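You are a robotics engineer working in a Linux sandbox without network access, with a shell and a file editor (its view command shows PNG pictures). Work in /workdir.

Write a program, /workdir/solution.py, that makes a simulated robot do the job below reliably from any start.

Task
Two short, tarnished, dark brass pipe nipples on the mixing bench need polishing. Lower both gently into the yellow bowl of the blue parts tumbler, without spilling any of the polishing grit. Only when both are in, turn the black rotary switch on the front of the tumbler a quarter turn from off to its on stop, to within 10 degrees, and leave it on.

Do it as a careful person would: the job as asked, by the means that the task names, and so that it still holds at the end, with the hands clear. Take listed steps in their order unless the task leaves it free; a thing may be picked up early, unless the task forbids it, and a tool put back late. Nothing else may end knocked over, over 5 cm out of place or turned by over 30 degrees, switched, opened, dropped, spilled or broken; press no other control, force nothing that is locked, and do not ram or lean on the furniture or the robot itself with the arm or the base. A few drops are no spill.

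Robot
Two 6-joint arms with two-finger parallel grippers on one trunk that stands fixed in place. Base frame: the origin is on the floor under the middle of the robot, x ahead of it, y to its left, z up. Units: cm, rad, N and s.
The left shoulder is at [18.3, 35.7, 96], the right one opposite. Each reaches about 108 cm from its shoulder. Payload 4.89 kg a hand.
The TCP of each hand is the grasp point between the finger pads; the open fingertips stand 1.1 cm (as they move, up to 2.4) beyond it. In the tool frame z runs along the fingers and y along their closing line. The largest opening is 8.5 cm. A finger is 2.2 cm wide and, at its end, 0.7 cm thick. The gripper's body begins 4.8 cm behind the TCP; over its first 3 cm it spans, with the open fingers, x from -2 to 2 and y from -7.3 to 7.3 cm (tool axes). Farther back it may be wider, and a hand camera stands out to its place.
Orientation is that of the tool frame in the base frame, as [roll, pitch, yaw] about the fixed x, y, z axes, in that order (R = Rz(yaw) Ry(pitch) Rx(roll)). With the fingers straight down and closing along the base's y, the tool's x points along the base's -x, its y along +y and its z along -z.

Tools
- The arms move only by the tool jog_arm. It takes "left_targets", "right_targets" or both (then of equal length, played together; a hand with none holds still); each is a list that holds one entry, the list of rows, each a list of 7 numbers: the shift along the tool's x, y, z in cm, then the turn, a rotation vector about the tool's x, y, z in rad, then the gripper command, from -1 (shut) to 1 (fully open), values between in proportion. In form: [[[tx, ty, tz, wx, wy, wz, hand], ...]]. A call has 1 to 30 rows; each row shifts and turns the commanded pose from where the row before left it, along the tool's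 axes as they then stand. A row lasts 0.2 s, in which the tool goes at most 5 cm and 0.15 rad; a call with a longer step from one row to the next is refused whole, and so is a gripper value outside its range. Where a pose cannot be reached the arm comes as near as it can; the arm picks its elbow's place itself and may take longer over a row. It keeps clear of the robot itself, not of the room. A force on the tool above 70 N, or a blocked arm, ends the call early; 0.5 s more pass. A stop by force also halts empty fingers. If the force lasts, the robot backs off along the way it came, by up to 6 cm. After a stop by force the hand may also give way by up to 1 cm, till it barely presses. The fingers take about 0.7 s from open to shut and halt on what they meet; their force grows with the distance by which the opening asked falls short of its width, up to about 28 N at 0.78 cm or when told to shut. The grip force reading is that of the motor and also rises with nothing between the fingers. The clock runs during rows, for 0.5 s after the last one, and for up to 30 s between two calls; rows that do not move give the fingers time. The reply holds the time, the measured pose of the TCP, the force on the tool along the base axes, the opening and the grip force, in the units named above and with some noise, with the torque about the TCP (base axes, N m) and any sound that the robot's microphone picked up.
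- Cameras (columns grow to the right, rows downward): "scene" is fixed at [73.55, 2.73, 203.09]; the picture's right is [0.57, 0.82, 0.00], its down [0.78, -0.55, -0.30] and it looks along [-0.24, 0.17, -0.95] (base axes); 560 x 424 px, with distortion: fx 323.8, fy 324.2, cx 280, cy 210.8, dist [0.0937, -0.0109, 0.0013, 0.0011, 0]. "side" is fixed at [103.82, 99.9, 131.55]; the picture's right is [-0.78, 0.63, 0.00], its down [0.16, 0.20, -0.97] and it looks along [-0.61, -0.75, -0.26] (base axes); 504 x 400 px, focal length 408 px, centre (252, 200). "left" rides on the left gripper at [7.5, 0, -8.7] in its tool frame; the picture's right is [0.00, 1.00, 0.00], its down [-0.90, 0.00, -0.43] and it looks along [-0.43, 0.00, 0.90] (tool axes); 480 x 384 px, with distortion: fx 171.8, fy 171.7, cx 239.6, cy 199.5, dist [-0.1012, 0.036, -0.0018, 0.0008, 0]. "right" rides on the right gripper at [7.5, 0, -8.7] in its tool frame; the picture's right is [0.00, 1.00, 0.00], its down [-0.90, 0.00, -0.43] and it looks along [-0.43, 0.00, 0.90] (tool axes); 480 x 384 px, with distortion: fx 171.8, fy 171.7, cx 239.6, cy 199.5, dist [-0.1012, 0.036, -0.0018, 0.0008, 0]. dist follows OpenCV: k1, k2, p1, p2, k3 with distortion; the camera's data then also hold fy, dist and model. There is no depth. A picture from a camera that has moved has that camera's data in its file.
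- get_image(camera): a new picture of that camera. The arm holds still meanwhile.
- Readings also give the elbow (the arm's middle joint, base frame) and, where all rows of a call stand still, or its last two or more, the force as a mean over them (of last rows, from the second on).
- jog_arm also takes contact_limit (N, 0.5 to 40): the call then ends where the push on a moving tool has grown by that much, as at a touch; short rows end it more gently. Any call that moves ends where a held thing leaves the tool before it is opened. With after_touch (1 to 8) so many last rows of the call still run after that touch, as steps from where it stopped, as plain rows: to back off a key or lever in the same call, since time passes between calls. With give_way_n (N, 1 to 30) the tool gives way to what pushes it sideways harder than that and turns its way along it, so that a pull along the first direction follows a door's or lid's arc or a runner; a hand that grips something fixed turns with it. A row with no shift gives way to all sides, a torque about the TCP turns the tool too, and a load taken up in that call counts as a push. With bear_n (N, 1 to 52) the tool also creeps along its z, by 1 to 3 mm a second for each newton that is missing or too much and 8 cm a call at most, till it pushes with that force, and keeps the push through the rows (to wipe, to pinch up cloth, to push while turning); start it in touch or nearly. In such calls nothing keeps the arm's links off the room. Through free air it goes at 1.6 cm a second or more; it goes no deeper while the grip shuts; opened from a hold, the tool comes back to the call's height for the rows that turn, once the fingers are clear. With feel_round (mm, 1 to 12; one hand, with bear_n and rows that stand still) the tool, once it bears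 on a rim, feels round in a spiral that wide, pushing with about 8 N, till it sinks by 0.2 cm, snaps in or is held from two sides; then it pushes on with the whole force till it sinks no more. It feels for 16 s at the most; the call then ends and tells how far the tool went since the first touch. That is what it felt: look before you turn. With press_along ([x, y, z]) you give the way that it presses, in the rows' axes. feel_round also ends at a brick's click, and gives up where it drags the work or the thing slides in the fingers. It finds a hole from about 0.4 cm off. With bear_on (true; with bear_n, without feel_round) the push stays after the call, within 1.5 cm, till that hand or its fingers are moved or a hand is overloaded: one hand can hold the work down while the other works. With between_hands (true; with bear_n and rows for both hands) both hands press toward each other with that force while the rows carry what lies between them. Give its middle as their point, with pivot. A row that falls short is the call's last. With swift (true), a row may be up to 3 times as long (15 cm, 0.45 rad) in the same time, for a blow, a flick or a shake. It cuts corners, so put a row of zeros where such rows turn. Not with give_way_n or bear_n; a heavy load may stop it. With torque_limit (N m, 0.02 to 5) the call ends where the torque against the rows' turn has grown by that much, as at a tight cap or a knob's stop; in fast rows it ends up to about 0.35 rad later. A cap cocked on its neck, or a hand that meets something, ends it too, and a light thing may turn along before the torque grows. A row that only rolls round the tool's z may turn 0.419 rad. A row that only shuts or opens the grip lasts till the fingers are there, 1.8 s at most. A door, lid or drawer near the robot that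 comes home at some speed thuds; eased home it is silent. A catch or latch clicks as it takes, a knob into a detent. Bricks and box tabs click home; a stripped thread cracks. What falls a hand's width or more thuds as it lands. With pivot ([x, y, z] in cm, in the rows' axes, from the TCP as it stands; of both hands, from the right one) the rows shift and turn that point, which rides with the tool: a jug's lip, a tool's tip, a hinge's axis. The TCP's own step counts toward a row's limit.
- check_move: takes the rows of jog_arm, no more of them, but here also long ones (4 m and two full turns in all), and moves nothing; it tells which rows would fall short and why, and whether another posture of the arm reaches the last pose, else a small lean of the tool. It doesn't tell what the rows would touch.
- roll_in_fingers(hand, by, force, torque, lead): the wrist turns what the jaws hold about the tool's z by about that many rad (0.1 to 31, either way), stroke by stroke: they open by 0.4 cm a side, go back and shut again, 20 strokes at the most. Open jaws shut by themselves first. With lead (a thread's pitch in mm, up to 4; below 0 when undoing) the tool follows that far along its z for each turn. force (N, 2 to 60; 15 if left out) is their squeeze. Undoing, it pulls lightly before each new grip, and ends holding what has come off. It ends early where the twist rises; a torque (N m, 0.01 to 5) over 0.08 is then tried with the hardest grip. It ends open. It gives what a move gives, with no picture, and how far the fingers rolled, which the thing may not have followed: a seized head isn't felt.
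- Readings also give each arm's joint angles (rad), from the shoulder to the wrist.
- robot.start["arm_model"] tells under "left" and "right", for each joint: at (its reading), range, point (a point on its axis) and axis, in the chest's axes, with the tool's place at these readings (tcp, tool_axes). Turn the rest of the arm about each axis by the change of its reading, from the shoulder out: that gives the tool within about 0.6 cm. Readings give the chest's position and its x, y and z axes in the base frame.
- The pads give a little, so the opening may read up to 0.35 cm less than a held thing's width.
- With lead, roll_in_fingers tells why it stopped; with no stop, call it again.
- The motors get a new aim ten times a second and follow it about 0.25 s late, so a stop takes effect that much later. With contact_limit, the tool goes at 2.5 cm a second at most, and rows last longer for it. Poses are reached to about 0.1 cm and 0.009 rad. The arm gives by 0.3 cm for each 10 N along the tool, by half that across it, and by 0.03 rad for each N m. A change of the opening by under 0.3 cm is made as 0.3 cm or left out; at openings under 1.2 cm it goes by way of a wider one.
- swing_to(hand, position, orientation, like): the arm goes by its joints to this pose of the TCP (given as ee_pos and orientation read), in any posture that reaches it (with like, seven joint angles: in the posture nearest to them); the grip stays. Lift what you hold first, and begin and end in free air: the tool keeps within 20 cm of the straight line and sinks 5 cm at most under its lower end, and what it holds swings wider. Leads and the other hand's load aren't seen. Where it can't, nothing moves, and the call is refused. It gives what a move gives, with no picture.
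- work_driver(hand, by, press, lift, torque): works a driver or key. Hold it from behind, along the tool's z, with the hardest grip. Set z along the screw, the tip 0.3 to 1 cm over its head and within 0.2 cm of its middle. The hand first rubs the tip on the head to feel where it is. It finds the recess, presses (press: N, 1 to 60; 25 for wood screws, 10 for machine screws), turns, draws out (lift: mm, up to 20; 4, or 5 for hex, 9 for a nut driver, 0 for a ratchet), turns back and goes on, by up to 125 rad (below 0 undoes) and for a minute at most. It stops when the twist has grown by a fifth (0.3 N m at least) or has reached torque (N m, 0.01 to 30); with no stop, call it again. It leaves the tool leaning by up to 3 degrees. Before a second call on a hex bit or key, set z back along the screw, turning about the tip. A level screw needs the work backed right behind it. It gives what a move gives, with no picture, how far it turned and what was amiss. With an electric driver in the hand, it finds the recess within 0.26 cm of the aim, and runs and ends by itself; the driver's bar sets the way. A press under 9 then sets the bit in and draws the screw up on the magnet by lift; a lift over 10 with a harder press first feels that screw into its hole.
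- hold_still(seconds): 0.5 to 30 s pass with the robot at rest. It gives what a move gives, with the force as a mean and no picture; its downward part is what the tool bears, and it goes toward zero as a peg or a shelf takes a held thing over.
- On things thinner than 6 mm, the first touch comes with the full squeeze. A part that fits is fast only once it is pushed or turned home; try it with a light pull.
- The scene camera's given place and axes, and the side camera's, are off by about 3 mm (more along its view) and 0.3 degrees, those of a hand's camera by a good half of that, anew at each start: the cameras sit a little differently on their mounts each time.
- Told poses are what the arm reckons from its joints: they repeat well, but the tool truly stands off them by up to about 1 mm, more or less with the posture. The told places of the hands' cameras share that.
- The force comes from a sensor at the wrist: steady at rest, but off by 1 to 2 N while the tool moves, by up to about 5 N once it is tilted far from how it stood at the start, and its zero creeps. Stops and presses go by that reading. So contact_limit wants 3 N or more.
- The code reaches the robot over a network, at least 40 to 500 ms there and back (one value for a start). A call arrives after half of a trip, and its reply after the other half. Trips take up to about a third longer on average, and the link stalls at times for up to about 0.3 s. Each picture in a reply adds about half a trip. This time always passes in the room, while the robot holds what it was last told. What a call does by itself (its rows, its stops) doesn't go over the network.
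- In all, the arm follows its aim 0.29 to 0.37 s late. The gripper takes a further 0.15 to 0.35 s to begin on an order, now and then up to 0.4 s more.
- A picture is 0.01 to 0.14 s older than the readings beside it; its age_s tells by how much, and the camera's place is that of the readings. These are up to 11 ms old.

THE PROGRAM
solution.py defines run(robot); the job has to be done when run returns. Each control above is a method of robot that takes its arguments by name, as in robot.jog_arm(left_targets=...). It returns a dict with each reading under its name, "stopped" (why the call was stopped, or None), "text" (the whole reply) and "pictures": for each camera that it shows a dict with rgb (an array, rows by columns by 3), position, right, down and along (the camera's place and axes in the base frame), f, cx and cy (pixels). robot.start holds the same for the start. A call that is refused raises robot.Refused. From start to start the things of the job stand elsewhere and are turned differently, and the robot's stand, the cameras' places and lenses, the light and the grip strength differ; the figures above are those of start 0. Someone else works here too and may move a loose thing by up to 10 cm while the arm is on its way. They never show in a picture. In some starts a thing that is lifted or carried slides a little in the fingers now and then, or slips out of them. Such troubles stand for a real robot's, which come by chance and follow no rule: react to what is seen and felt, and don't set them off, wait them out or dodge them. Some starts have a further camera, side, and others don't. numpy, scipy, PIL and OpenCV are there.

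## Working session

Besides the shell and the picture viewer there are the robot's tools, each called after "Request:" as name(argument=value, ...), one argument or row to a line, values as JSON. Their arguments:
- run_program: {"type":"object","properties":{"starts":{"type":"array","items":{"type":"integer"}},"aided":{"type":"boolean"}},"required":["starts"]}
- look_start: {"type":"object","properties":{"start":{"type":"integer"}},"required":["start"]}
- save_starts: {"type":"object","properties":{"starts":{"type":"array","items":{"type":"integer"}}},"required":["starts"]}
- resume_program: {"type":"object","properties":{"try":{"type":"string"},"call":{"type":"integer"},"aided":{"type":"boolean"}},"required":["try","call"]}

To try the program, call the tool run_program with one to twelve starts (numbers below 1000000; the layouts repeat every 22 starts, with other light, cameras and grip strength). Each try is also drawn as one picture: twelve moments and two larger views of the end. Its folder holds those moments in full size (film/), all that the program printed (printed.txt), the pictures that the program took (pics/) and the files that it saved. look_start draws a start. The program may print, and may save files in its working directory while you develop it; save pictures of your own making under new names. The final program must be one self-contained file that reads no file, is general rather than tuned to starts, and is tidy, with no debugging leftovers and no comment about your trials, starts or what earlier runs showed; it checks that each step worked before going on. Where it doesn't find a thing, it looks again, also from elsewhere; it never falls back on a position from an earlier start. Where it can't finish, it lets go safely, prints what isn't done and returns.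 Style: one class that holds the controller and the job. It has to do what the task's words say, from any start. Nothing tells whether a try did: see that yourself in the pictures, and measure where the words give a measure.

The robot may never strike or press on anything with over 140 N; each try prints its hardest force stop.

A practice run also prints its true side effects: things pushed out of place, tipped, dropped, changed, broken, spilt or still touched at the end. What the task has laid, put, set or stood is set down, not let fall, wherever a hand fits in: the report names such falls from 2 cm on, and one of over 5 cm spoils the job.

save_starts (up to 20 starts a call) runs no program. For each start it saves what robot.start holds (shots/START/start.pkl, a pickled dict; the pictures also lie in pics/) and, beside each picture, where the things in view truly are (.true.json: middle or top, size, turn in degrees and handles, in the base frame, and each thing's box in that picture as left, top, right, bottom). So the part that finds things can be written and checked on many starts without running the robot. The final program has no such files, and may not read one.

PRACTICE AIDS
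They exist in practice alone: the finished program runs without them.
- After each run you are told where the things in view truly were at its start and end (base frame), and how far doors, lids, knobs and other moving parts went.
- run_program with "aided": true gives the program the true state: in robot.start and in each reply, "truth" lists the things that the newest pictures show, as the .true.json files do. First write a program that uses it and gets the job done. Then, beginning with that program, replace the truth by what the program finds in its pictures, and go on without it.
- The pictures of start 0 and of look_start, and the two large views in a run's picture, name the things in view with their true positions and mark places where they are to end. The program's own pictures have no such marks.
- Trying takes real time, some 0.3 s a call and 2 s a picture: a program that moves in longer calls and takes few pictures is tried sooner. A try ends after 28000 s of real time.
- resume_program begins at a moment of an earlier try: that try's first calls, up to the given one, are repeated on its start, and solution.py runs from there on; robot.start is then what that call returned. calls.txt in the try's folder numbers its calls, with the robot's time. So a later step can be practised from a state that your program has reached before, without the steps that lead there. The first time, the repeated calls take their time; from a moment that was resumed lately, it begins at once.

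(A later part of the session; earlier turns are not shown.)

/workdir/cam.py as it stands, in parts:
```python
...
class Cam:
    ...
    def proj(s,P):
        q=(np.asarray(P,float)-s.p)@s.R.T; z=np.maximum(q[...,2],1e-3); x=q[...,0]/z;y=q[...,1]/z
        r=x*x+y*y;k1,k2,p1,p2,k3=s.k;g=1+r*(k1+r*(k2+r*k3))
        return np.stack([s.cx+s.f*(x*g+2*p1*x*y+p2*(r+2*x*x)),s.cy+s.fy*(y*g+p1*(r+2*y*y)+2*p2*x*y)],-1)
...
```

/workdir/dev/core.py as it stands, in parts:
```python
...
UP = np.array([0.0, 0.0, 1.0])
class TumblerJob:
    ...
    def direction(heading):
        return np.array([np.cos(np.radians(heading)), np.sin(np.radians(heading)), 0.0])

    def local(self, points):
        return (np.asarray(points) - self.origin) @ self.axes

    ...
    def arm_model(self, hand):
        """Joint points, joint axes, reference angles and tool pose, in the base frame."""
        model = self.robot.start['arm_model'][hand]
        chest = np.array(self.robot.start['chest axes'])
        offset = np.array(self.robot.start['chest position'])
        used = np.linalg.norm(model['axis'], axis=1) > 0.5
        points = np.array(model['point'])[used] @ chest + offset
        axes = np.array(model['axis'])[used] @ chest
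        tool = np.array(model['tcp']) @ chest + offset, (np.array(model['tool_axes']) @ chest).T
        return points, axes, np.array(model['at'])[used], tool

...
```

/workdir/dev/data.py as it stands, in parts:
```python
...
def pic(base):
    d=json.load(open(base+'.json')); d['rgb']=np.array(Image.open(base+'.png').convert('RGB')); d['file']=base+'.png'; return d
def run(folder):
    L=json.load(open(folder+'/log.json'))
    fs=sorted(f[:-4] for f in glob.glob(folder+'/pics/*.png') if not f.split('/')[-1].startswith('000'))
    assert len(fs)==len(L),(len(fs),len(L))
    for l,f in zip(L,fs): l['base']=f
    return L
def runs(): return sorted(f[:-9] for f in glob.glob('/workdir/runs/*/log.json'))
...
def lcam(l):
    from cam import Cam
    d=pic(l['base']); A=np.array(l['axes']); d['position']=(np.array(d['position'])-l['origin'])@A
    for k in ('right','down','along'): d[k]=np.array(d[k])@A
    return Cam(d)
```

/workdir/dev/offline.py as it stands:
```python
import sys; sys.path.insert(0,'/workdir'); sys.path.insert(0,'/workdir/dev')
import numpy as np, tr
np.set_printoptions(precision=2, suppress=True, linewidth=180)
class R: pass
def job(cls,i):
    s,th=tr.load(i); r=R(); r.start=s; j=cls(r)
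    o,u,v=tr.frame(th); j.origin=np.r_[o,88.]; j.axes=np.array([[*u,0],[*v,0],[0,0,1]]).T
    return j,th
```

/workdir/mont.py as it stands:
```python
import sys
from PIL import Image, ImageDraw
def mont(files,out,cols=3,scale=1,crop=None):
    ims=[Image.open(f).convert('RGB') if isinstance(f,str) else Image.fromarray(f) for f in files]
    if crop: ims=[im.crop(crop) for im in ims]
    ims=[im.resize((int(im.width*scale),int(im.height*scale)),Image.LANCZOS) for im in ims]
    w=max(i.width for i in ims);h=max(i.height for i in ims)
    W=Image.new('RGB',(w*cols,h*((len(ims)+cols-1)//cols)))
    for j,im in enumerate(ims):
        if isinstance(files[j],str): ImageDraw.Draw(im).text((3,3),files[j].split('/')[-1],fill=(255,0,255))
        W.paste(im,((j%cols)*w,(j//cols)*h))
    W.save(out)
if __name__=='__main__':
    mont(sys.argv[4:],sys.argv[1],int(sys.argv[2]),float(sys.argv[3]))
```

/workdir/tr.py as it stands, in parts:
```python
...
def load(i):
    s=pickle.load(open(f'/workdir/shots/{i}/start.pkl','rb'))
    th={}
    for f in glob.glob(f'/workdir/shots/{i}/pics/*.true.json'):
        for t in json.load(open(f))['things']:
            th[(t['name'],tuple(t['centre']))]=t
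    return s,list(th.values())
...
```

View /tmp/m.png

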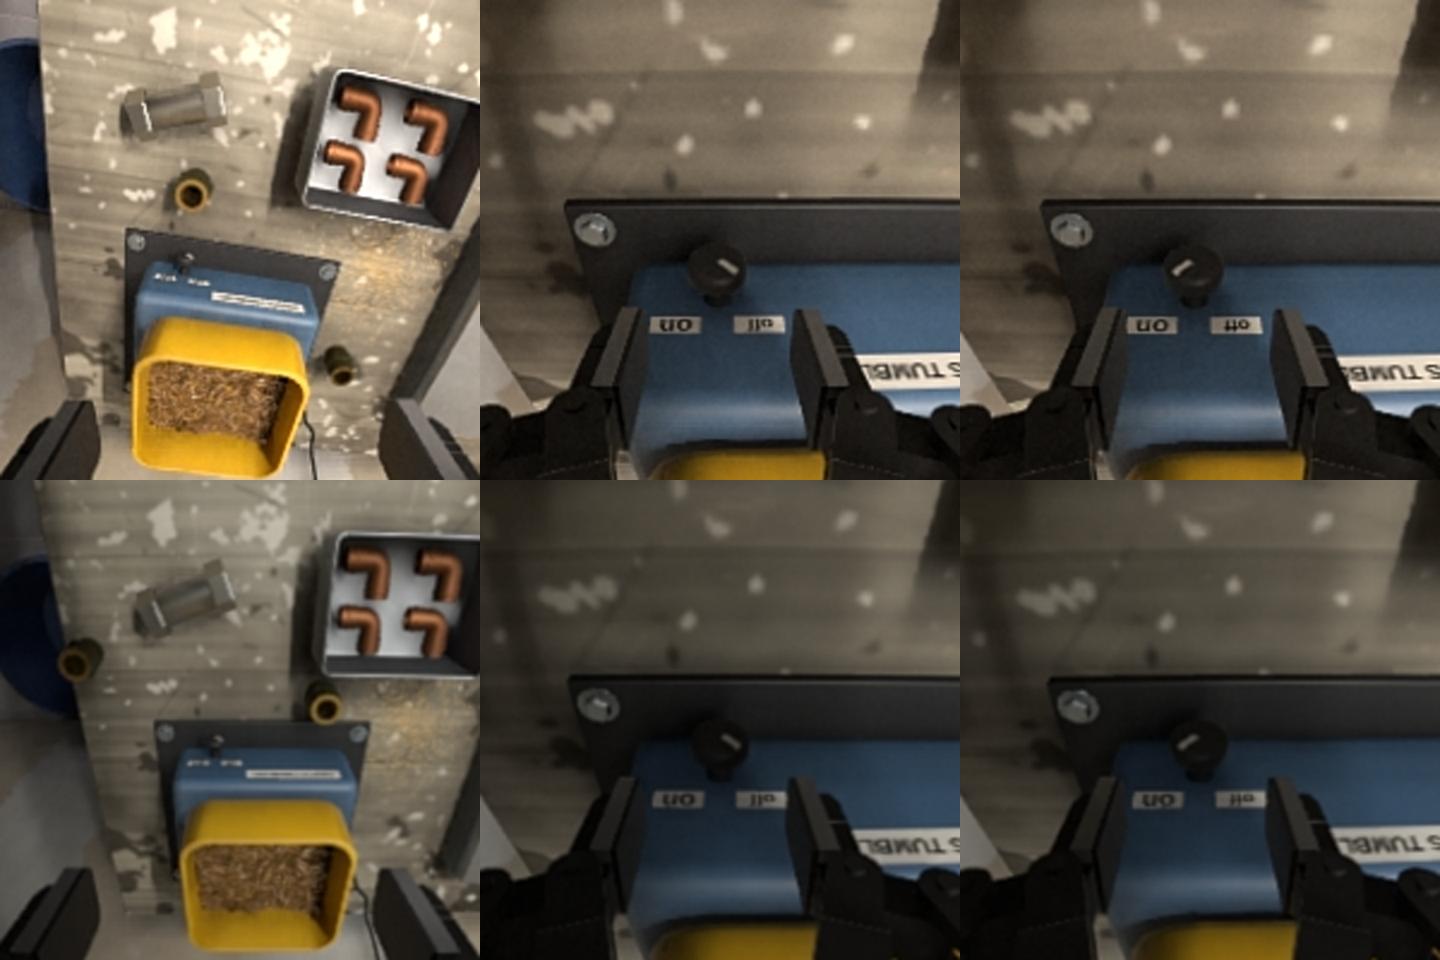

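```bash
cd /workdir/dev; cat > see.py <<'E'
from core import *
class See(TumblerJob):
    WARM, BLUE, WHITE = range(3)
    OLIVE, BRASS, BORE = range(3)

    @staticmethod
    def ramp(values, threshold, width):
        return np.clip((values - threshold) / width, -1, 1)

    @staticmethod
    def developed(picture):
        """The picture with its tones: yellowness, greenness and lightness, all logarithmic."""
        rgb = cv2.GaussianBlur(picture['rgb'].astype(np.float32), (0, 0), 0.7)
        red, green, blue = np.log(rgb + 4).transpose(2, 0, 1)
        return dict(picture, tones=np.dstack([green - blue, green - red, green]))

    def lens(self, view):
        """Place of a view's camera, and rows of its right, down and along."""
        return self.local(view['position']), np.array([view['right'], view['down'], view['along']]) @ self.axes

    def sample(self, view, image, points, outside=0.0):
        """Values of an image at the places where the view shows a 2-D array of points."""
        camera, axes = self.lens(view)
        x, y, depth = np.moveaxis(((points - camera) @ axes.T).astype(np.float32), -1, 0)
        x, y = (np.clip(side / np.maximum(depth, 1e-3), -2, 2) for side in (x, y))
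        k1, k2, p1, p2, k3 = map(float, view.get('dist', np.zeros(5)))
        square = x * x + y * y
        gain = 1 + square * (k1 + square * (k2 + square * k3)) + 2 * (p1 * y + p2 * x)
        columns = view['cx'] + view['f'] * (x * gain + p2 * square)
        rows = view['cy'] + view.get('fy', view['f']) * (y * gain + p1 * square)
        return cv2.remap(image, columns, rows, cv2.INTER_LINEAR, borderValue=(outside,) * 3)

    def tumbler_maps(self, view):
        yellow, green, light = np.moveaxis(view['tones'] - np.median(view['tones'], (0, 1)), -1, 0)
        warmth = yellow - green
        return np.dstack([self.ramp(warmth, 0.42, 0.15), self.ramp(-warmth, 0.4, 0.2),
                          np.clip((light - cv2.medianBlur(view['rgb'][..., 1], 15).astype(np.float32).__add__(4).__pow__(1).clip(1).__array__().view(np.float32).copy().__class__.__call__ if False else light), 0, 1)])
E
cat > see.py <<'E'
from core import *
class See(TumblerJob):
    @staticmethod
    def ramp(values, threshold, width):
        return np.clip((values - threshold) / width, -1, 1)

    @staticmethod
    def developed(picture):
        """The picture with its tones: yellowness, greenness and lightness, all logarithmic."""
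        rgb = cv2.GaussianBlur(picture['rgb'].astype(np.float32), (0, 0), 0.7)
        red, green, blue = np.log(rgb + 4).transpose(2, 0, 1)
        return dict(picture, tones=np.dstack([green - blue, green - red, green]))

    def lens(self, view):
        """Place of a view's camera, and rows of its right, down and along."""
        return self.local(view['position']), np.array([view['right'], view['down'], view['along']]) @ self.axes

    def sample(self, view, image, points, outside=0.0):
        """Values of an image at the places where the view shows a 2-D array of points."""
        camera, axes = self.lens(view)
        x, y, depth = np.moveaxis(((points - camera) @ axes.T).astype(np.float32), -1, 0)
        x, y = (np.clip(side / np.maximum(depth, 1e-3), -2, 2) for side in (x, y))
        k1, k2, p1, p2, k3 = map(float, view.get('dist', np.zeros(5)))
        square = x * x + y * y
        gain = 1 + square * (k1 + square * (k2 + square * k3)) + 2 * (p1 * y + p2 * x)
        columns = float(view['cx']) + float(view['f']) * (x * gain + p2 * square)
        rows = float(view['cy']) + float(view.get('fy', view['f'])) * (y * gain + p1 * square)
        return cv2.remap(image, columns, rows, cv2.INTER_LINEAR, borderValue=(outside,) * 3)

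    def tumbler_maps(self, view):
        """How well each pixel fits the bowl, the housing and a label, from -1 to 1."""
        yellow, green, light = cv2.split(view['tones'] - np.median(view['tones'], (0, 1)))
        warmth = yellow - green
        relief = light - cv2.morphologyEx(light, cv2.MORPH_OPEN, np.ones((17, 17)))
        return np.dstack([self.ramp(warmth, 0.42, 0.15), self.ramp(-warmth, 0.4, 0.2),
                          np.minimum(self.ramp(relief, 0.3, 0.3), self.ramp(warmth, -0.35, 0.3))])

    def nipple_maps(self, view):
        """How well each pixel fits a nipple's olive side, brass end and dark bore, from -1 to 1."""
        yellow, green, light = cv2.split(view['tones'] - self.bench_tone)
        brassy = self.ramp(yellow, 0.22, 0.12)
        dark = self.ramp(-light, 0.35, 0.25)
        side = np.minimum.reduce([brassy, dark, self.ramp(green, -0.14, 0.06)])
        end = np.maximum(brassy, self.ramp(light, 0.6, 0.2))
        return np.dstack([side, end, np.minimum(self.ramp(yellow, 0.1, 0.2), dark)])

    @staticmethod
    def patch(corner, side, other_side, pitch, kind):
        """Surface elements of a rectangle: rows of place, outward normal times area, and kind."""
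        shares = [(np.arange(n) + 0.5) / n for n in
                  np.ceil(np.linalg.norm([side, other_side], axis=1) / pitch).astype(int)]
        places = [corner + a * np.array(side) + b * np.array(other_side) for a, b in itertools.product(*shares)]
        return [np.r_[place, np.cross(side, other_side) / len(places), kind] for place in places]

    def prism(self, outline, low, high, pitch, kind):
        """Surface elements of upright walls round an anticlockwise outline."""
        return [row for a, b in zip(outline, np.roll(outline, -1, 0))
                for row in self.patch(a + low * UP, b - a, (high - low) * UP, pitch, kind)]

    def rounded_square(self, half, radius):
        return np.array([(half - radius) * 2 ** 0.5 * self.direction(corner) + radius * self.direction(corner + arc)
                         for corner in (45, 135, 225, 315) for arc in (-45, -15, 15, 45)])

    def tumbler_shape(self):
        rim = self.rounded_square(8.5, 3.0)
        rows = self.prism(rim, 11, self.RIM_HEIGHT, 1.5, 0) + self.prism(self.rounded_square(9.8, 2.0), 1.5, 10, 2.0, 1)
        for a, b in zip(rim, np.roll(rim, -1, 0)):
            for outer, inner in zip((1, 0.95, 0.88, 0.75), (0.95, 0.88, 0.75, 0)):
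                middle = (outer + inner) / 2
                rows += self.patch(inner * (a + b) / 2 - middle * (b - a) / 2 + self.RIM_HEIGHT * UP,
                                   (outer - inner) * (a + b) / 2, middle * (b - a), (9, 3), 0)
        return np.array(rows)

    def label_shape(self):
        rows = []
        for right, left, low, high in ((-2, 8, 7.1, 8.9), (-4.75, -2.45, 5, 6), (-8.45, -6.15, 5, 6)):
            rows += self.patch([-10, right, low], (high - low) * UP, [0, left - right, 0], 0.3, 2)
        return np.array(rows)

    def nipple_shape(self):
        circle = np.array([self.direction(a) for a in range(0, 360, 20)])
        rows = self.prism(1.52 * circle, -2.5, -0.8, 0.8, 0) + self.prism(1.7 * circle, -0.8, 0.8, 0.8, 0)
        rows += self.prism(1.52 * circle, 0.8, 2.5, 0.8, 0)
        for end, radial in itertools.product((-1, 1), circle):
            rows += [np.r_[1.28 * radial + 2.5 * end * UP, 0.21 * end * UP, 1],
                     np.r_[0.65 * radial + 2.5 * end * UP, 0.19 * end * UP, 2]]
        return np.array(rows)

    def evidence(self, shape, views, centres, turns):
        """Per view and pose: the fit summed over the solid angle that the shape fills, and that angle."""
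        points = centres[:, None] + shape[:, :3] @ turns.transpose(0, 2, 1)
        normals = shape[:, 3:6] @ turns.transpose(0, 2, 1)
        sums, angles = [], []
        for view, maps in views:
            rays = self.lens(view)[0] - points
            filled = np.maximum(np.einsum('...i,...i', normals, rays), 0) / np.einsum('...i,...i', rays, rays) ** 1.5
            values = self.sample(view, maps, points)[:, np.arange(len(shape)), shape[:, 6].astype(int)]
            sums.append((filled * values).sum(1))
            angles.append(filled.sum(1))
        return np.maximum(sums, 0), np.array(angles) + 1e-9

    def fit(self, shape, views, centre, turn, spread, rounds=30):
        """Best pose near a given one, and each view's mean fit there.

        The spread gives the first steps of the search along and round the three axes."""
        chance = np.random.default_rng(0)
        for scale in np.geomspace(1, 0.03, rounds):
            steps = chance.normal(size=(32, 6)) * spread * scale
            steps[0] = 0
            centres = centre + steps[:, :3]
            turns = Rotation.from_rotvec(steps[:, 3:], degrees=True).as_matrix() @ turn
            sums, angles = self.evidence(shape, views, centres, turns)
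            best = np.argmax(sums.sum(0))
            centre, turn = centres[best], turns[best]
        return centre, turn, sums[:, best] / angles[:, best]
E
cat > t2.py <<'E'
from offline import *
from see import *
import time,sys
for i in tr.ids():
    j,th=job(See,i); O,A=j.origin,j.axes; j.origin,j.axes=np.zeros(3),np.eye(3)
    v=j.developed(j.robot.start['pictures']['scene']); m=j.tumbler_maps(v); sh=j.tumbler_shape()
    t=time.time()
    G=np.stack(np.meshgrid(np.arange(20,121,2.),np.arange(-80,81,2.),[102.]),-1)[:,:,0]
    w=cv2.blur(j.sample(v,m[...,0].copy(),G,-1),(7,7)); b=cv2.blur(np.maximum(0,j.sample(v,m[...,1].copy(),G,-1)),(13,13))
    k=np.unravel_index(np.argmax(w),w.shape); c0=G[k]*[1,1,0]+[0,0,88]
    res=[j.fit(sh,[(v,m)],c0,j.turn('z',a),[2,2,4,0,0,12]) for a in (0,45)]
    c,T,q=max(res,key=lambda r:r[2][0])
    yaw=(np.degrees(np.arctan2(T[1,0],T[0,0])-np.arctan2(A[1,0],A[0,0]))+45)%90-45
    print(i,w[k].round(2),b[k].round(2),c-O,round(yaw,1),q,round(time.time()-t,2),len(sh))
E
python3 t2.py
```

```text
0 0.99 0.0 [-57.41 -44.55  -3.47] 5.8 [0.35] 0.07 544
1 0.94 0.01 [ 0.15 -0.43  1.54] 0.7 [0.98] 0.06 544
2 0.93 0.01 [-0.6   0.14  2.7 ] 0.2 [0.96] 0.06 544
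3 0.96 0.01 [-0.21  0.06  2.98] 0.5 [0.93] 0.06 544
4 0.98 0.01 [0.22 0.21 1.33] 0.6 [0.94] 0.07 544
5 0.86 0.0 [ 0.16  0.32 -2.24] 0.1 [0.94] 0.07 544
6 0.95 0.0 [0.01 0.32 1.33] 0.9 [0.92] 0.06 544
7 0.96 0.02 [0.01 0.13 1.16] 1.5 [0.81] 0.07 544
8 0.99 0.0 [-57.92 -35.58  15.76] -42.7 [0.41] 0.06 544
9 0.96 0.01 [-0.65  0.2   1.25] 0.2 [0.93] 0.06 544
10 0.94 0.0 [0.06 0.08 2.29] 0.1 [0.98] 0.06 544
11 0.92 0.0 [-0.28 -0.4   1.9 ] 1.2 [0.95] 0.06 544
12 0.96 0.0 [-0.54  0.35  2.12] -0.3 [0.96] 0.06 544
13 0.9 0.0 [-0.29 -0.2   0.75] 1.2 [0.94] 0.07 544
14 0.89 0.0 [0.22 0.18 1.57] -1.8 [0.9] 0.07 544
15 0.97 0.01 [-0.5   0.49  2.69] -0.1 [0.88] 0.06 544
16 1.0 0.0 [-1.29  0.91  2.  ] 1.6 [0.72] 0.06 544
17 0.95 0.02 [-0.02  0.24  1.29] 1.0 [0.9] 0.06 544
18 0.95 0.0 [ 0.68 -0.06  2.78] 0.8 [0.94] 0.07 544
19 0.91 0.0 [-0.45 -0.12  0.68] 1.9 [0.95] 0.06 544
20 0.96 0.05 [ 0.1  -0.12  1.73] 1.7 [0.86] 0.06 544
21 0.91 0.0 [0.18 0.28 1.71] -0.2 [0.95] 0.06 544
22 0.95 0.01 [-0.79  0.46  1.58] 0.3 [0.87] 0.06 544
23 1.0 0.0 [0.16 0.63 2.49] 1.1 [0.77] 0.06 544
24 0.91 0.03 [-0.5  -0.38  1.5 ] -0.2 [0.9] 0.06 544
25 0.97 0.01 [-0.44 -0.07  1.25] 0.6 [0.93] 0.06 544
26 0.97 0.0 [0.14 0.54 1.75] -1.3 [0.78] 0.06 544
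27 0.9 0.0 [ 2.82 -0.85 16.69] 8.8 [0.63] 0.07 544
28 0.99 0.0 [-0.71  0.88  2.13] 0.2 [0.84] 0.06 544
29 0.96 0.01 [ 0.27 -0.28 -0.48] -1.0 [0.93] 0.06 544
30 1.0 0.01 [0.02 1.12 2.33] 0.2 [0.9] 0.06 544
31 0.89 0.03 [-0.07  0.42  0.62] 1.2 [0.92] 0.06 544
32 0.98 0.01 [0.11 0.12 1.98] -1.6 [0.93] 0.06 544
33 0.95 0.0 [-0.6  -0.34  0.72] 0.7 [0.98] 0.06 544
34 0.88 0.04 [0.2  0.13 1.67] 1.3 [0.91] 0.06 544
35 0.98 0.0 [-0.09 -0.28  1.5 ] -0.3 [0.98] 0.06 544
36 0.96 0.0 [-55.78 -44.33  -7.39] -4.2 [0.35] 0.06 544
37 0.97 0.01 [ 0.01 -0.06  0.5 ] -1.2 [0.91] 0.07 544
38 0.78 0.08 [-1.21  0.33  1.37] -1.2 [0.52] 0.07 544
39 0.94 0.02 [0.14 0.49 1.83] 0.1 [0.9] 0.07 544
40 0.97 0.0 [-0.89 -0.39  2.38] 1.9 [0.96] 0.07 544
41 0.94 0.01 [-0.4  -0.08  1.48] 0.7 [0.9] 0.07 544
42 0.96 0.01 [-0.2  -0.61  1.5 ] 0.3 [0.91] 0.06 544
43 0.95 0.02 [ 0.04 -0.22  1.14] 0.8 [0.9] 0.06 544
62 0.94 0.0 [ 0.04 -0.72  0.61] 1.1 [0.91] 0.06 544
84 0.98 0.04 [ 0.22 -0.39  2.64] -0.1 [0.98] 0.06 544
106 0.98 0.0 [0.18 0.15 1.74] 0.4 [0.97] 0.06 544
128 0.92 0.0 [-0.07 -0.37  1.5 ] 1.4 [0.91] 0.06 544
150 0.96 0.0 [-0.7  -0.73  1.1 ] 0.8 [0.76] 0.06 544
```

```bash
cd /workdir/dev; cat > t3.py <<'E'
from offline import *
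from see import *
from mont import mont
ims=[]
for i in (0,27,38,16):
    j,th=job(See,i)
    v=j.developed(j.robot.start['pictures']['scene']); m=j.tumbler_maps(v)
    ims+= [v['rgb'][40:400,40:460], ((m+1)*127).astype('uint8')[40:400,40:460]]
mont(ims,'/tmp/m.png',4,.9)
E
python3 t3.py
```

```text
(no output)
```

View /tmp/m.png

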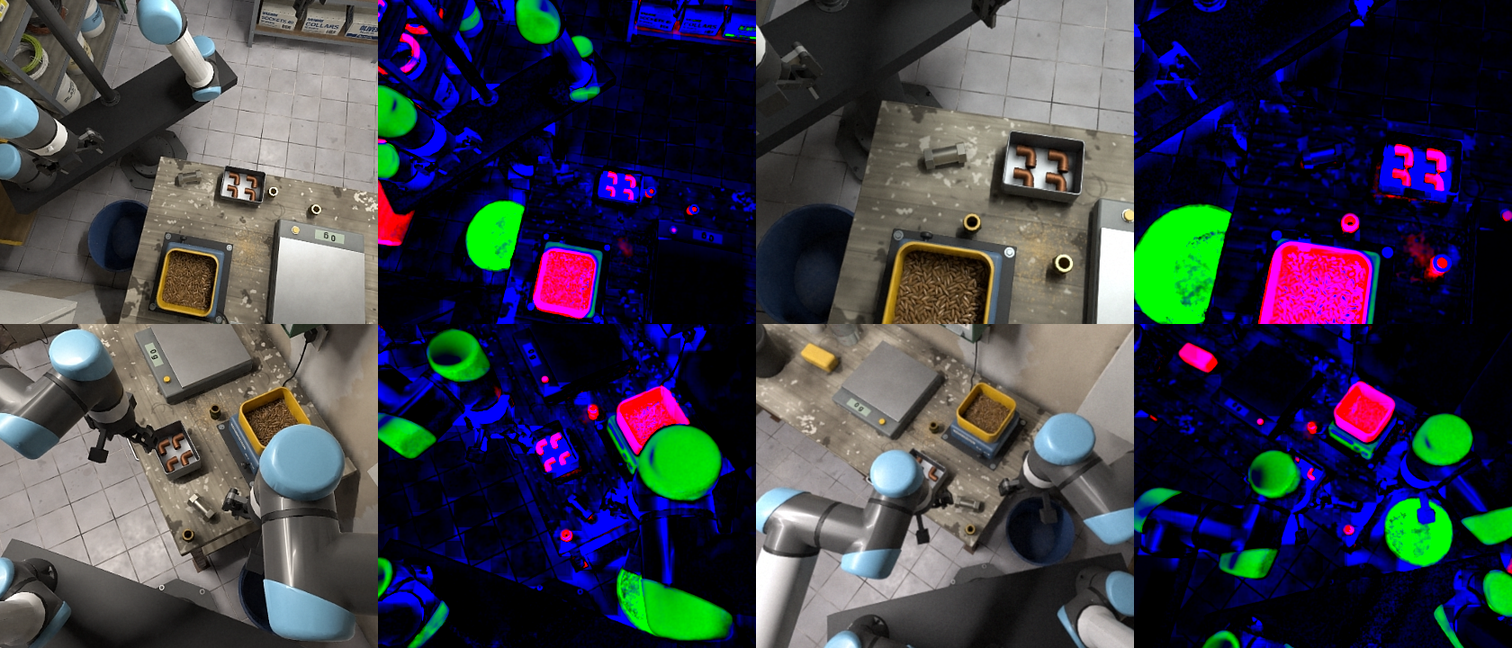

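```bash
cd /workdir/dev; python3 - <<'E'
s=open('see.py').read()
s=s.replace('''    @staticmethod
    def developed(picture):''','''    @staticmethod
    def developed(picture, opening=None):''')
s=s.replace('''        return dict(picture, tones=np.dstack([green - blue, green - red, green]))
''','''        clear = np.ones_like(red)
        if opening is not None:
            gap = int(6.7 * opening)
            clear[222:] = 0
            clear[:305, 240 - gap:240 + gap] = 1
        return dict(picture, tones=np.dstack([green - blue, green - red, green]), clear=clear)
''')
s=s.replace("return np.dstack([self.ramp(warmth, 0.42","return view['clear'][..., None] * np.dstack([self.ramp(warmth, 0.42")
s=s.replace("return np.dstack([side, end,","return view['clear'][..., None] * np.dstack([side, end,")
open('see.py','w').write(s)
E
cat >> data.py <<'E'
import pickle
class R: pass
def rjob(cls,folder):
    L=run(folder); k=int(folder.split('start')[-1])
    r=R(); r.start=pickle.load(open(f'/workdir/shots/{k%22}/start.pkl','rb'))
    j=cls(r); j.origin=np.array(L[-1]['origin']); j.axes=np.array(L[-1]['axes'])
    return j,L
def view(j,l): return j.developed(pic(l['base']), l['opening'] if l['camera']=='left' else None)
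E
cat > t4.py <<'E'
from data import *
from see import *
import time
E=[]
for r in runs():
    j,L=rjob(See,r); sh=j.tumbler_shape(); lb=j.label_shape()
    V=[view(j,l) for l in L[:10] if l['tag'] in('front','survey')]; V=[(v,j.tumbler_maps(v)) for v in V]
    s=j.developed(pic(r+'/pics/000_scene')); s=(s,j.tumbler_maps(s))
    yaw=lambda T: np.degrees(np.arctan2(T[1,0],T[0,0]))
    t=time.time()
    c1,T1,q1=j.fit(sh,[s,V[0]],np.array([1.,-1,2]),j.turn('z',3),[1,1,1,0,0,3])
    c2,T2,q2=j.fit(sh,V,c1,T1,[.5,.5,.5,0,0,1])
    c3,T3,q3=j.fit(lb,V,c2,T2,[.3,.3,.3,0,0,0])
    K=[view(j,l) for l in L if l['tag']=='knob'][:1]; K=[(v,j.tumbler_maps(v)) for v in K]
    c4,T4,q4=j.fit(lb,K,c3,T3,[0,.2,.2,0,0,0])
    print(r[-7:],c1,round(yaw(T1),1),q1,'|',c2,round(yaw(T2),1),'|',c3,q3[:3],'|',c4,q4,round(time.time()-t,1))
    E.append([*c1,*c2,yaw(T2),*c3,*c4])
print(np.mean(E,0),'\n',np.std(E,0))
E
python3 t4.py
```

```text
start18 [-0.73  0.08  0.18] 1.0 [0.86 0.87] | [-0.62 -0.02  0.17] 0.0 | [-0.58 -0.13 -0.  ] [0.35 0.42 0.52] | [-0.58 -0.15  0.08] [0.11] 0.3
_start8 [-0.3  -0.14  0.14] 0.5 [0.89 0.83] | [-0.39 -0.06  0.34] -0.5 | [-0.2  -0.18  0.05] [0.38 0.38 0.51] | [-0.2  -0.17  0.12] [0.11] 0.4
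start23 [-0.   -0.1   0.15] 0.9 [0.66 0.86] | [ 0.06 -0.11 -0.  ] -0.5 | [ 0.1  -0.36 -0.16] [0.35 0.2  0.35] | [ 0.1  -0.37  0.  ] [0.09] 0.4
start24 [-0.26  0.11  0.3 ] 0.6 [0.78 0.85] | [-0.12  0.14  0.07] -0.2 | [-0.04 -0.07 -0.08] [0.39 0.27 0.4 ] | [-0.04 -0.19  0.04] [0.1] 0.4
start25 [-0.38 -0.07  0.45] 0.4 [0.88 0.84] | [-0.13  0.05  0.23] -0.8 | [-0.06 -0.21  0.07] [0.4  0.25 0.35] | [-0.06 -0.17  0.22] [0.11] 0.4
start26 [-0.26  0.42  0.11] 1.2 [0.72 0.86] | [-0.13  0.34 -0.06] -0.2 | [-0.12  0.16 -0.12] [0.45 0.26 0.35] | [-0.12  0.13 -0.02] [0.11] 0.4
start27 [-0.56 -0.25  0.57] 0.5 [0.92 0.86] | [-0.42 -0.27  0.54] 0.6 | [-0.29 -0.22  0.36] [0.26 0.16 0.43] | [-0.29 -0.2   0.39] [0.1] 0.4
start28 [-0.47  0.04  0.57] 1.7 [0.85 0.86] | [-0.05  0.03  0.18] 0.3 | [ 0.06 -0.19 -0.06] [0.48 0.14 0.36] | [ 0.06 -0.16  0.02] [0.09] 0.4
start29 [-0.57  0.15  0.36] 0.7 [0.89 0.85] | [-0.34 -0.1   0.19] 0.8 | [-0.27  0.11 -0.03] [0.24 0.17 0.34] | [-0.27  0.09  0.17] [0.12] 0.4
start31 [-0.78 -0.04  0.21] -4.5 [0.84 0.83] | [-0.41  0.18  0.27] 0.5 | [-0.23  0.19 -0.11] [0.4  0.22 0.36] | [-0.23  0.11 -0.06] [0.11] 0.4
start32 [-0.33 -0.01  0.04] 1.3 [0.91 0.87] | [-0.32 -0.03  0.06] 0.6 | [-0.22 -0.04 -0.19] [0.5  0.24 0.34] | [-0.22 -0.13 -0.16] [0.08] 0.4
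start33 [-0.15 -0.09 -0.07] 0.7 [0.93 0.86] | [-0.12 -0.   -0.1 ] 0.9 | [-0.03 -0.01 -0.33] [0.38 0.21 0.33] | [-0.03  0.08 -0.3 ] [0.09] 0.4
start34 [-0.23 -0.51  0.68] 0.2 [0.8  0.86] | [-0.13 -0.47  0.4 ] -0.5 | [ 0.08 -0.43 -0.01] [0.47 0.43 0.38] | [ 0.08 -0.52  0.05] [0.09] 0.5
start35 [-0.54 -0.33  0.52] -0.3 [0.92 0.86] | [-0.19 -0.27  0.25] 0.1 | [-0.07 -0.26 -0.1 ] [0.47 0.42 0.33] | [-0.07 -0.18 -0.04] [0.11] 0.5
start36 [-0.69 -0.26  0.79] -0.4 [0.86 0.85] | [-0.35 -0.22  0.3 ] 0.5 | [-0.27 -0.06  0.14] [0.47 0.41 0.17] | [-0.27 -0.09  0.04] [0.1] 0.4
start37 [-0.69  0.13  0.9 ] -0.2 [0.85 0.85] | [-0.34 -0.01  0.57] -1.7 | [-0.33 -0.17  0.35] [0.45 0.38 0.13] | [-0.33 -0.11  0.54] [0.09] 0.5
start38 [-0.54 -0.05  0.77] -0.6 [0.5  0.83] | [ 0.12  0.02 -0.1 ] -0.6 | [ 0.08 -0.05 -0.24] [0.54 0.5  0.16] | [ 0.08 -0.1  -0.03] [0.09] 0.5
start39 [-0.59 -0.17  0.08] -0.2 [0.76 0.86] | [ 0.2  -0.44 -0.74] 0.4 | [-0.06  0.01 -0.56] [0.56 0.52 0.65] | [-0.06 -0.02 -0.29] [0.1] 0.4
start40 [-0.7   0.03  1.05] -0.3 [0.96 0.7 ] | [-0.08  0.68  0.27] -0.8 | [-0.1   0.07  0.08] [0.51 0.49 0.63] | [-0.1  -0.13  0.14] [0.1] 0.4
start41 [-0.63 -0.49  0.7 ] -0.0 [0.85 0.85] | [-0.28 -0.37  0.34] 1.0 | [-0.23 -0.19  0.25] [0.52 0.43 0.13] | [-0.23 -0.09  0.03] [0.11] 0.4
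start42 [-0.37 -0.5   0.44] -0.5 [0.76 0.86] | [-0.06 -0.28  0.28] -1.6 | [ 0.05 -0.57 -0.13] [0.32 0.35 0.46] | [ 0.05 -0.55  0.04] [0.09] 0.5
start43 [-0.4  -0.05  0.83] -0.0 [0.83 0.84] | [ 0.15 -0.    0.06] 0.9 | [ 0.15  0.24 -0.17] [0.49 0.41 0.39] | [ 0.15  0.22 -0.17] [0.1] 0.4
[-0.46 -0.09  0.44 -0.18 -0.06  0.16 -0.03 -0.12 -0.11 -0.05 -0.12 -0.12  0.04] 
 [0.2  0.22 0.31 0.2  0.25 0.27 0.76 0.17 0.2  0.21 0.17 0.18 0.19]
```

```bash
cd /workdir/dev; cat > t5.py <<'E'
from data import *
from see import *
from mont import mont
from cam import Cam
ims=[]
for r in runs()[12:18]:
    j,L=rjob(See,r)
    V=[view(j,l) for l in L[:10] if l['tag'] in('front','survey')]
    im=np.sort([v['rgb'][...,1] for v in V],0)[-2]
    c=Cam(V[0]); l=L[0]; p,A=np.array(l['tool'][0]),np.array(l['tool'][1]); 
    cc=lcam(l)
    big=cv2.resize(im[210:290,140:340],None,fx=3.5,fy=3.5,interpolation=cv2.INTER_CUBIC); big=np.dstack([big]*3)
    for x in(-1.1,1.1):
        for y in(-4.96,-4.26,4.26,4.96):
            for z in (1.1,-2):
                uv=(cc.proj(p+A@[x,y,z])-[140,210]+.5)*3.5-.5; cv2.circle(big,tuple(uv.round().astype(int)),2,(255,0,0),-1)
    print(r,(cc.p-p)@A,c.f,c.cx,c.cy,l['opening'])
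    ims.append(big)
mont(ims,'/tmp/m.png',2,1)
E
python3 t5.py
```

```text
/workdir/runs/010_start34 [ 7.53 -0.01 -8.72] 171.8 239.6 199.5 8.53
/workdir/runs/010_start35 [ 7.55 -0.01 -8.72] 171.8 239.6 199.5 8.52
/workdir/runs/010_start36 [ 7.5  -0.04 -8.68] 171.8 239.6 199.5 8.51
/workdir/runs/010_start37 [ 7.53 -0.01 -8.73] 171.8 239.6 199.5 8.53
/workdir/runs/010_start38 [ 7.47 -0.03 -8.69] 171.8 239.6 199.5 8.53
/workdir/runs/010_start39 [ 7.53  0.01 -8.69] 171.8 239.6 199.5 8.52
```

View /tmp/m.png

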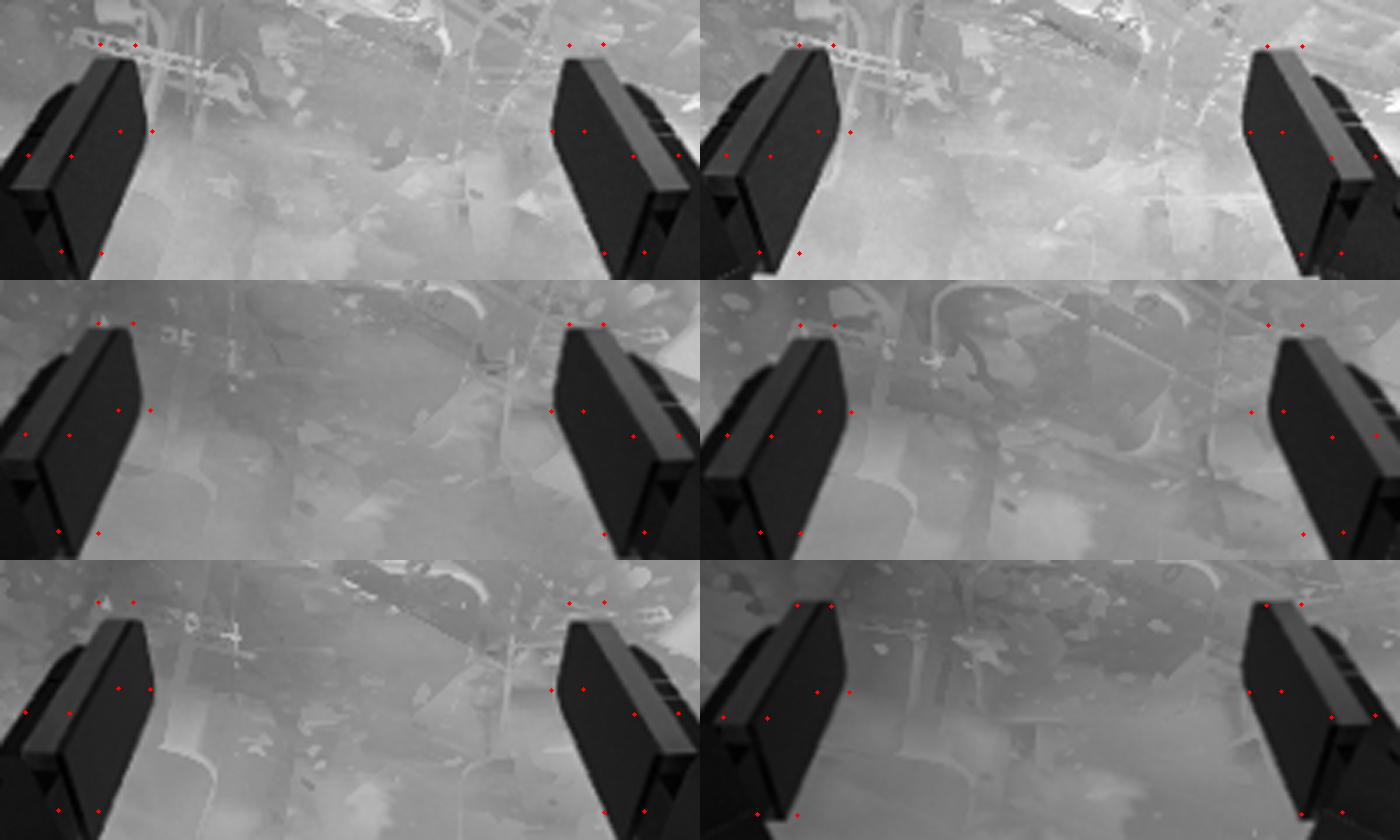

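```bash
cd /workdir/dev; cat > t6.py <<'E'
from data import *
from see import *
import time
E=[]
for r in runs():
    j,L=rjob(See,r); sh=j.tumbler_shape(); lb=j.label_shape()
    V0=[view(j,l) for l in L[:10] if l['tag'] in('front','survey')]
    light=np.max([v['tones'][...,2] for v in V0],0)
    dark=j.ramp(-light,-np.median(light[:220])+.55,.35); m=np.dstack([dark,-dark,dark])
    rows=[]
    for s in(-1,1):
        for lo,hi,kind in((0.5,1.1,0),(1.1,1.7,1)):
            rows+=[np.r_[x,s*4.26,z,0,-s,0,kind] for x in np.arange(-.9,1,.2) for z in np.arange(lo+.05,hi,.1)]
            rows+=[np.r_[1.1,s*y,z,2,0,0,kind] for y in (4.35,4.5,4.65,4.8) for z in np.arange(lo+.05,hi,.1)]
        for lo,hi,kind in((-1.1,-.5,0),(-1.7,-1.1,1)):
            rows+=[np.r_[x,s*4.26,z,0,-s,0,kind] for z in np.arange(-1.5,.9,.2) for x in np.arange(lo+.05,hi,.1)]
    p,A=map(np.array,L[0]['tool'])
    c,T,q=j.fit(np.array(rows),[(V0[0],m)],p,A,[.3,.3,.3,0,0,0],50)
    off=(c-p)@A
    out=[]
    for corr in(0,1):
        V=[]
        for l in L[:10]+[l for l in L if l['tag']=='knob'][:1]:
            if l['tag'] in('front','survey','knob'):
                v=view(j,l); v['position']=np.array(v['position'])-corr*j.axes@np.array(l['tool'][1])@off; V.append((v,j.tumbler_maps(v)))
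        c2,T2,q2=j.fit(sh,V[:-1],np.zeros(3),np.eye(3),[.5,.5,.5,0,0,1])
        c3,T3,q3=j.fit(lb,V[:-1],c2,T2,[.3,.3,.3,0,0,0])
        c4,T4,q4=j.fit(lb,V[-1:],c3,T3,[0,.2,.2,0,0,0])
        out+=[*(c3+T3@j.KNOB-j.KNOB),*(c4+T4@j.KNOB-j.KNOB)[1:]]
    sw=j.local([t for l in L for t in l['truth'] if t['name']=='tumbler switch'][0]['centre'])
    print(r[-7:],off,q,np.array(out),sw); E.append([*off,*out])
print(np.mean(E,0),'\n',np.std(E,0))
E
python3 t6.py
```

```text
start18 [ 0.31  0.01 -0.3 ] [0.73] [-0.53 -0.14 -0.03 -0.16  0.05 -0.21 -0.17 -0.1  -0.18 -0.08] [-11.6  -5.5   4. ]
_start8 [ 0.04  0.01 -0.24] [0.66] [-0.26 -0.08  0.09 -0.06  0.13 -0.23 -0.07  0.   -0.06 -0.01] [-11.74  -5.52   4.  ]
start23 [-0.18 -0.15 -0.19] [0.71] [ 0.08 -0.26 -0.18 -0.28 -0.02 -0.1  -0.09 -0.32 -0.1  -0.2 ] [-11.67  -5.44   4.  ]
start24 [-0.   -0.08 -0.25] [0.73] [-0.06 -0.02 -0.09 -0.02  0.03 -0.07  0.09 -0.22  0.09 -0.11] [-11.67  -5.44   4.  ]
start25 [-0.04 -0.15 -0.38] [0.71] [-0.13 -0.05  0.07 -0.01  0.21 -0.1   0.1  -0.22  0.14 -0.13] [-11.67  -5.44   4.  ]
start26 [-0.07  0.28 -0.06] [0.75] [-0.15  0.21 -0.13  0.18 -0.01 -0.18 -0.04 -0.22 -0.1  -0.11] [-11.67  -5.44   4.  ]
start27 [ 0.06 -0.21 -0.87] [0.72] [-0.3  -0.3   0.35 -0.3   0.43 -0.06 -0.09 -0.23 -0.08 -0.31] [-11.67  -5.44   4.  ]
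start28 [-0.1  -0.07 -0.45] [0.76] [ 0.04 -0.23 -0.03 -0.19  0.06 -0.01 -0.12 -0.29 -0.12 -0.34] [-11.67  -5.44   4.  ]
start29 [ 0.14 -0.05 -0.55] [0.72] [-0.21 -0.07  0.   -0.08  0.18 -0.16  0.1  -0.28  0.07 -0.11] [-11.67  -5.44   4.  ]
start31 [ 0.11  0.09 -0.31] [0.75] [-0.2   0.08 -0.09 -0.01 -0.04  0.01 -0.01 -0.35 -0.1  -0.31] [-11.67  -5.44   4.  ]
start32 [ 0.11 -0.03 -0.08] [0.75] [-0.18 -0.18 -0.21 -0.25 -0.13 -0.08 -0.11 -0.2  -0.21 -0.16] [-11.67  -5.44   4.  ]
start33 [-0.06 -0.06 -0.19] [0.76] [ 0.02 -0.18 -0.29 -0.09 -0.26 -0.05 -0.1  -0.42 -0.01 -0.41] [-11.67  -5.44   4.  ]
start34 [-0.11 -0.05 -0.26] [0.72] [ 0.04 -0.33 -0.02 -0.41  0.04 -0.   -0.3  -0.32 -0.36 -0.22] [-11.74  -5.52   4.  ]
start35 [-0.01 -0.21 -0.03] [0.74] [-0.06 -0.25 -0.12 -0.2  -0.03 -0.09 -0.08 -0.21  0.01 -0.05] [-11.74  -5.52   4.  ]
start36 [ 0.16 -0.06 -0.35] [0.69] [-0.21 -0.18  0.13 -0.19  0.04 -0.02 -0.06 -0.24 -0.12 -0.19] [-11.67  -5.44   4.  ]
start37 [ 0.15  0.14 -0.62] [0.71] [-0.38  0.14  0.36  0.07  0.45  0.02  0.04 -0.25 -0.1  -0.16] [-11.67  -5.44   4.  ]
start38 [-0.26  0.1  -0.12] [0.73] [ 0.03  0.09 -0.25  0.03 -0.03 -0.18 -0.05 -0.33 -0.09 -0.23] [-11.67  -5.44   4.  ]
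start39 [ 0.   -0.11  0.25] [0.66] [ 0.01 -0.1  -0.55 -0.12 -0.33 -0.07  0.02 -0.3   0.   -0.08] [-11.6   -5.52   4.  ]
start40 [ 0.1   0.17 -0.2 ] [0.6] [-0.17  0.2   0.1   0.03  0.14 -0.1   0.02 -0.16 -0.13  0.05] [-11.6  -5.5   4. ]
start41 [ 0.08 -0.2  -0.5 ] [0.67] [-0.15 -0.38  0.25 -0.28  0.02 -0.04 -0.17 -0.29 -0.07 -0.32] [-11.67  -5.44   4.  ]
start42 [-0.1  -0.18 -0.16] [0.69] [ 0.21 -0.39 -0.16 -0.24 -0.24  0.   -0.18 -0.32  0.01 -0.3 ] [-11.6   -5.52   4.  ]
start43 [-0.1   0.06 -0.12] [0.66] [ 0.2   0.07 -0.16  0.04 -0.16  0.14  0.01 -0.29 -0.02 -0.28] [-11.67  -5.44   4.  ]
[ 0.01 -0.03 -0.27 -0.11 -0.11 -0.04 -0.12  0.02 -0.07 -0.06 -0.25 -0.07 -0.18] 
 [0.13 0.13 0.23 0.18 0.18 0.21 0.14 0.19 0.09 0.1  0.09 0.11 0.12]
```

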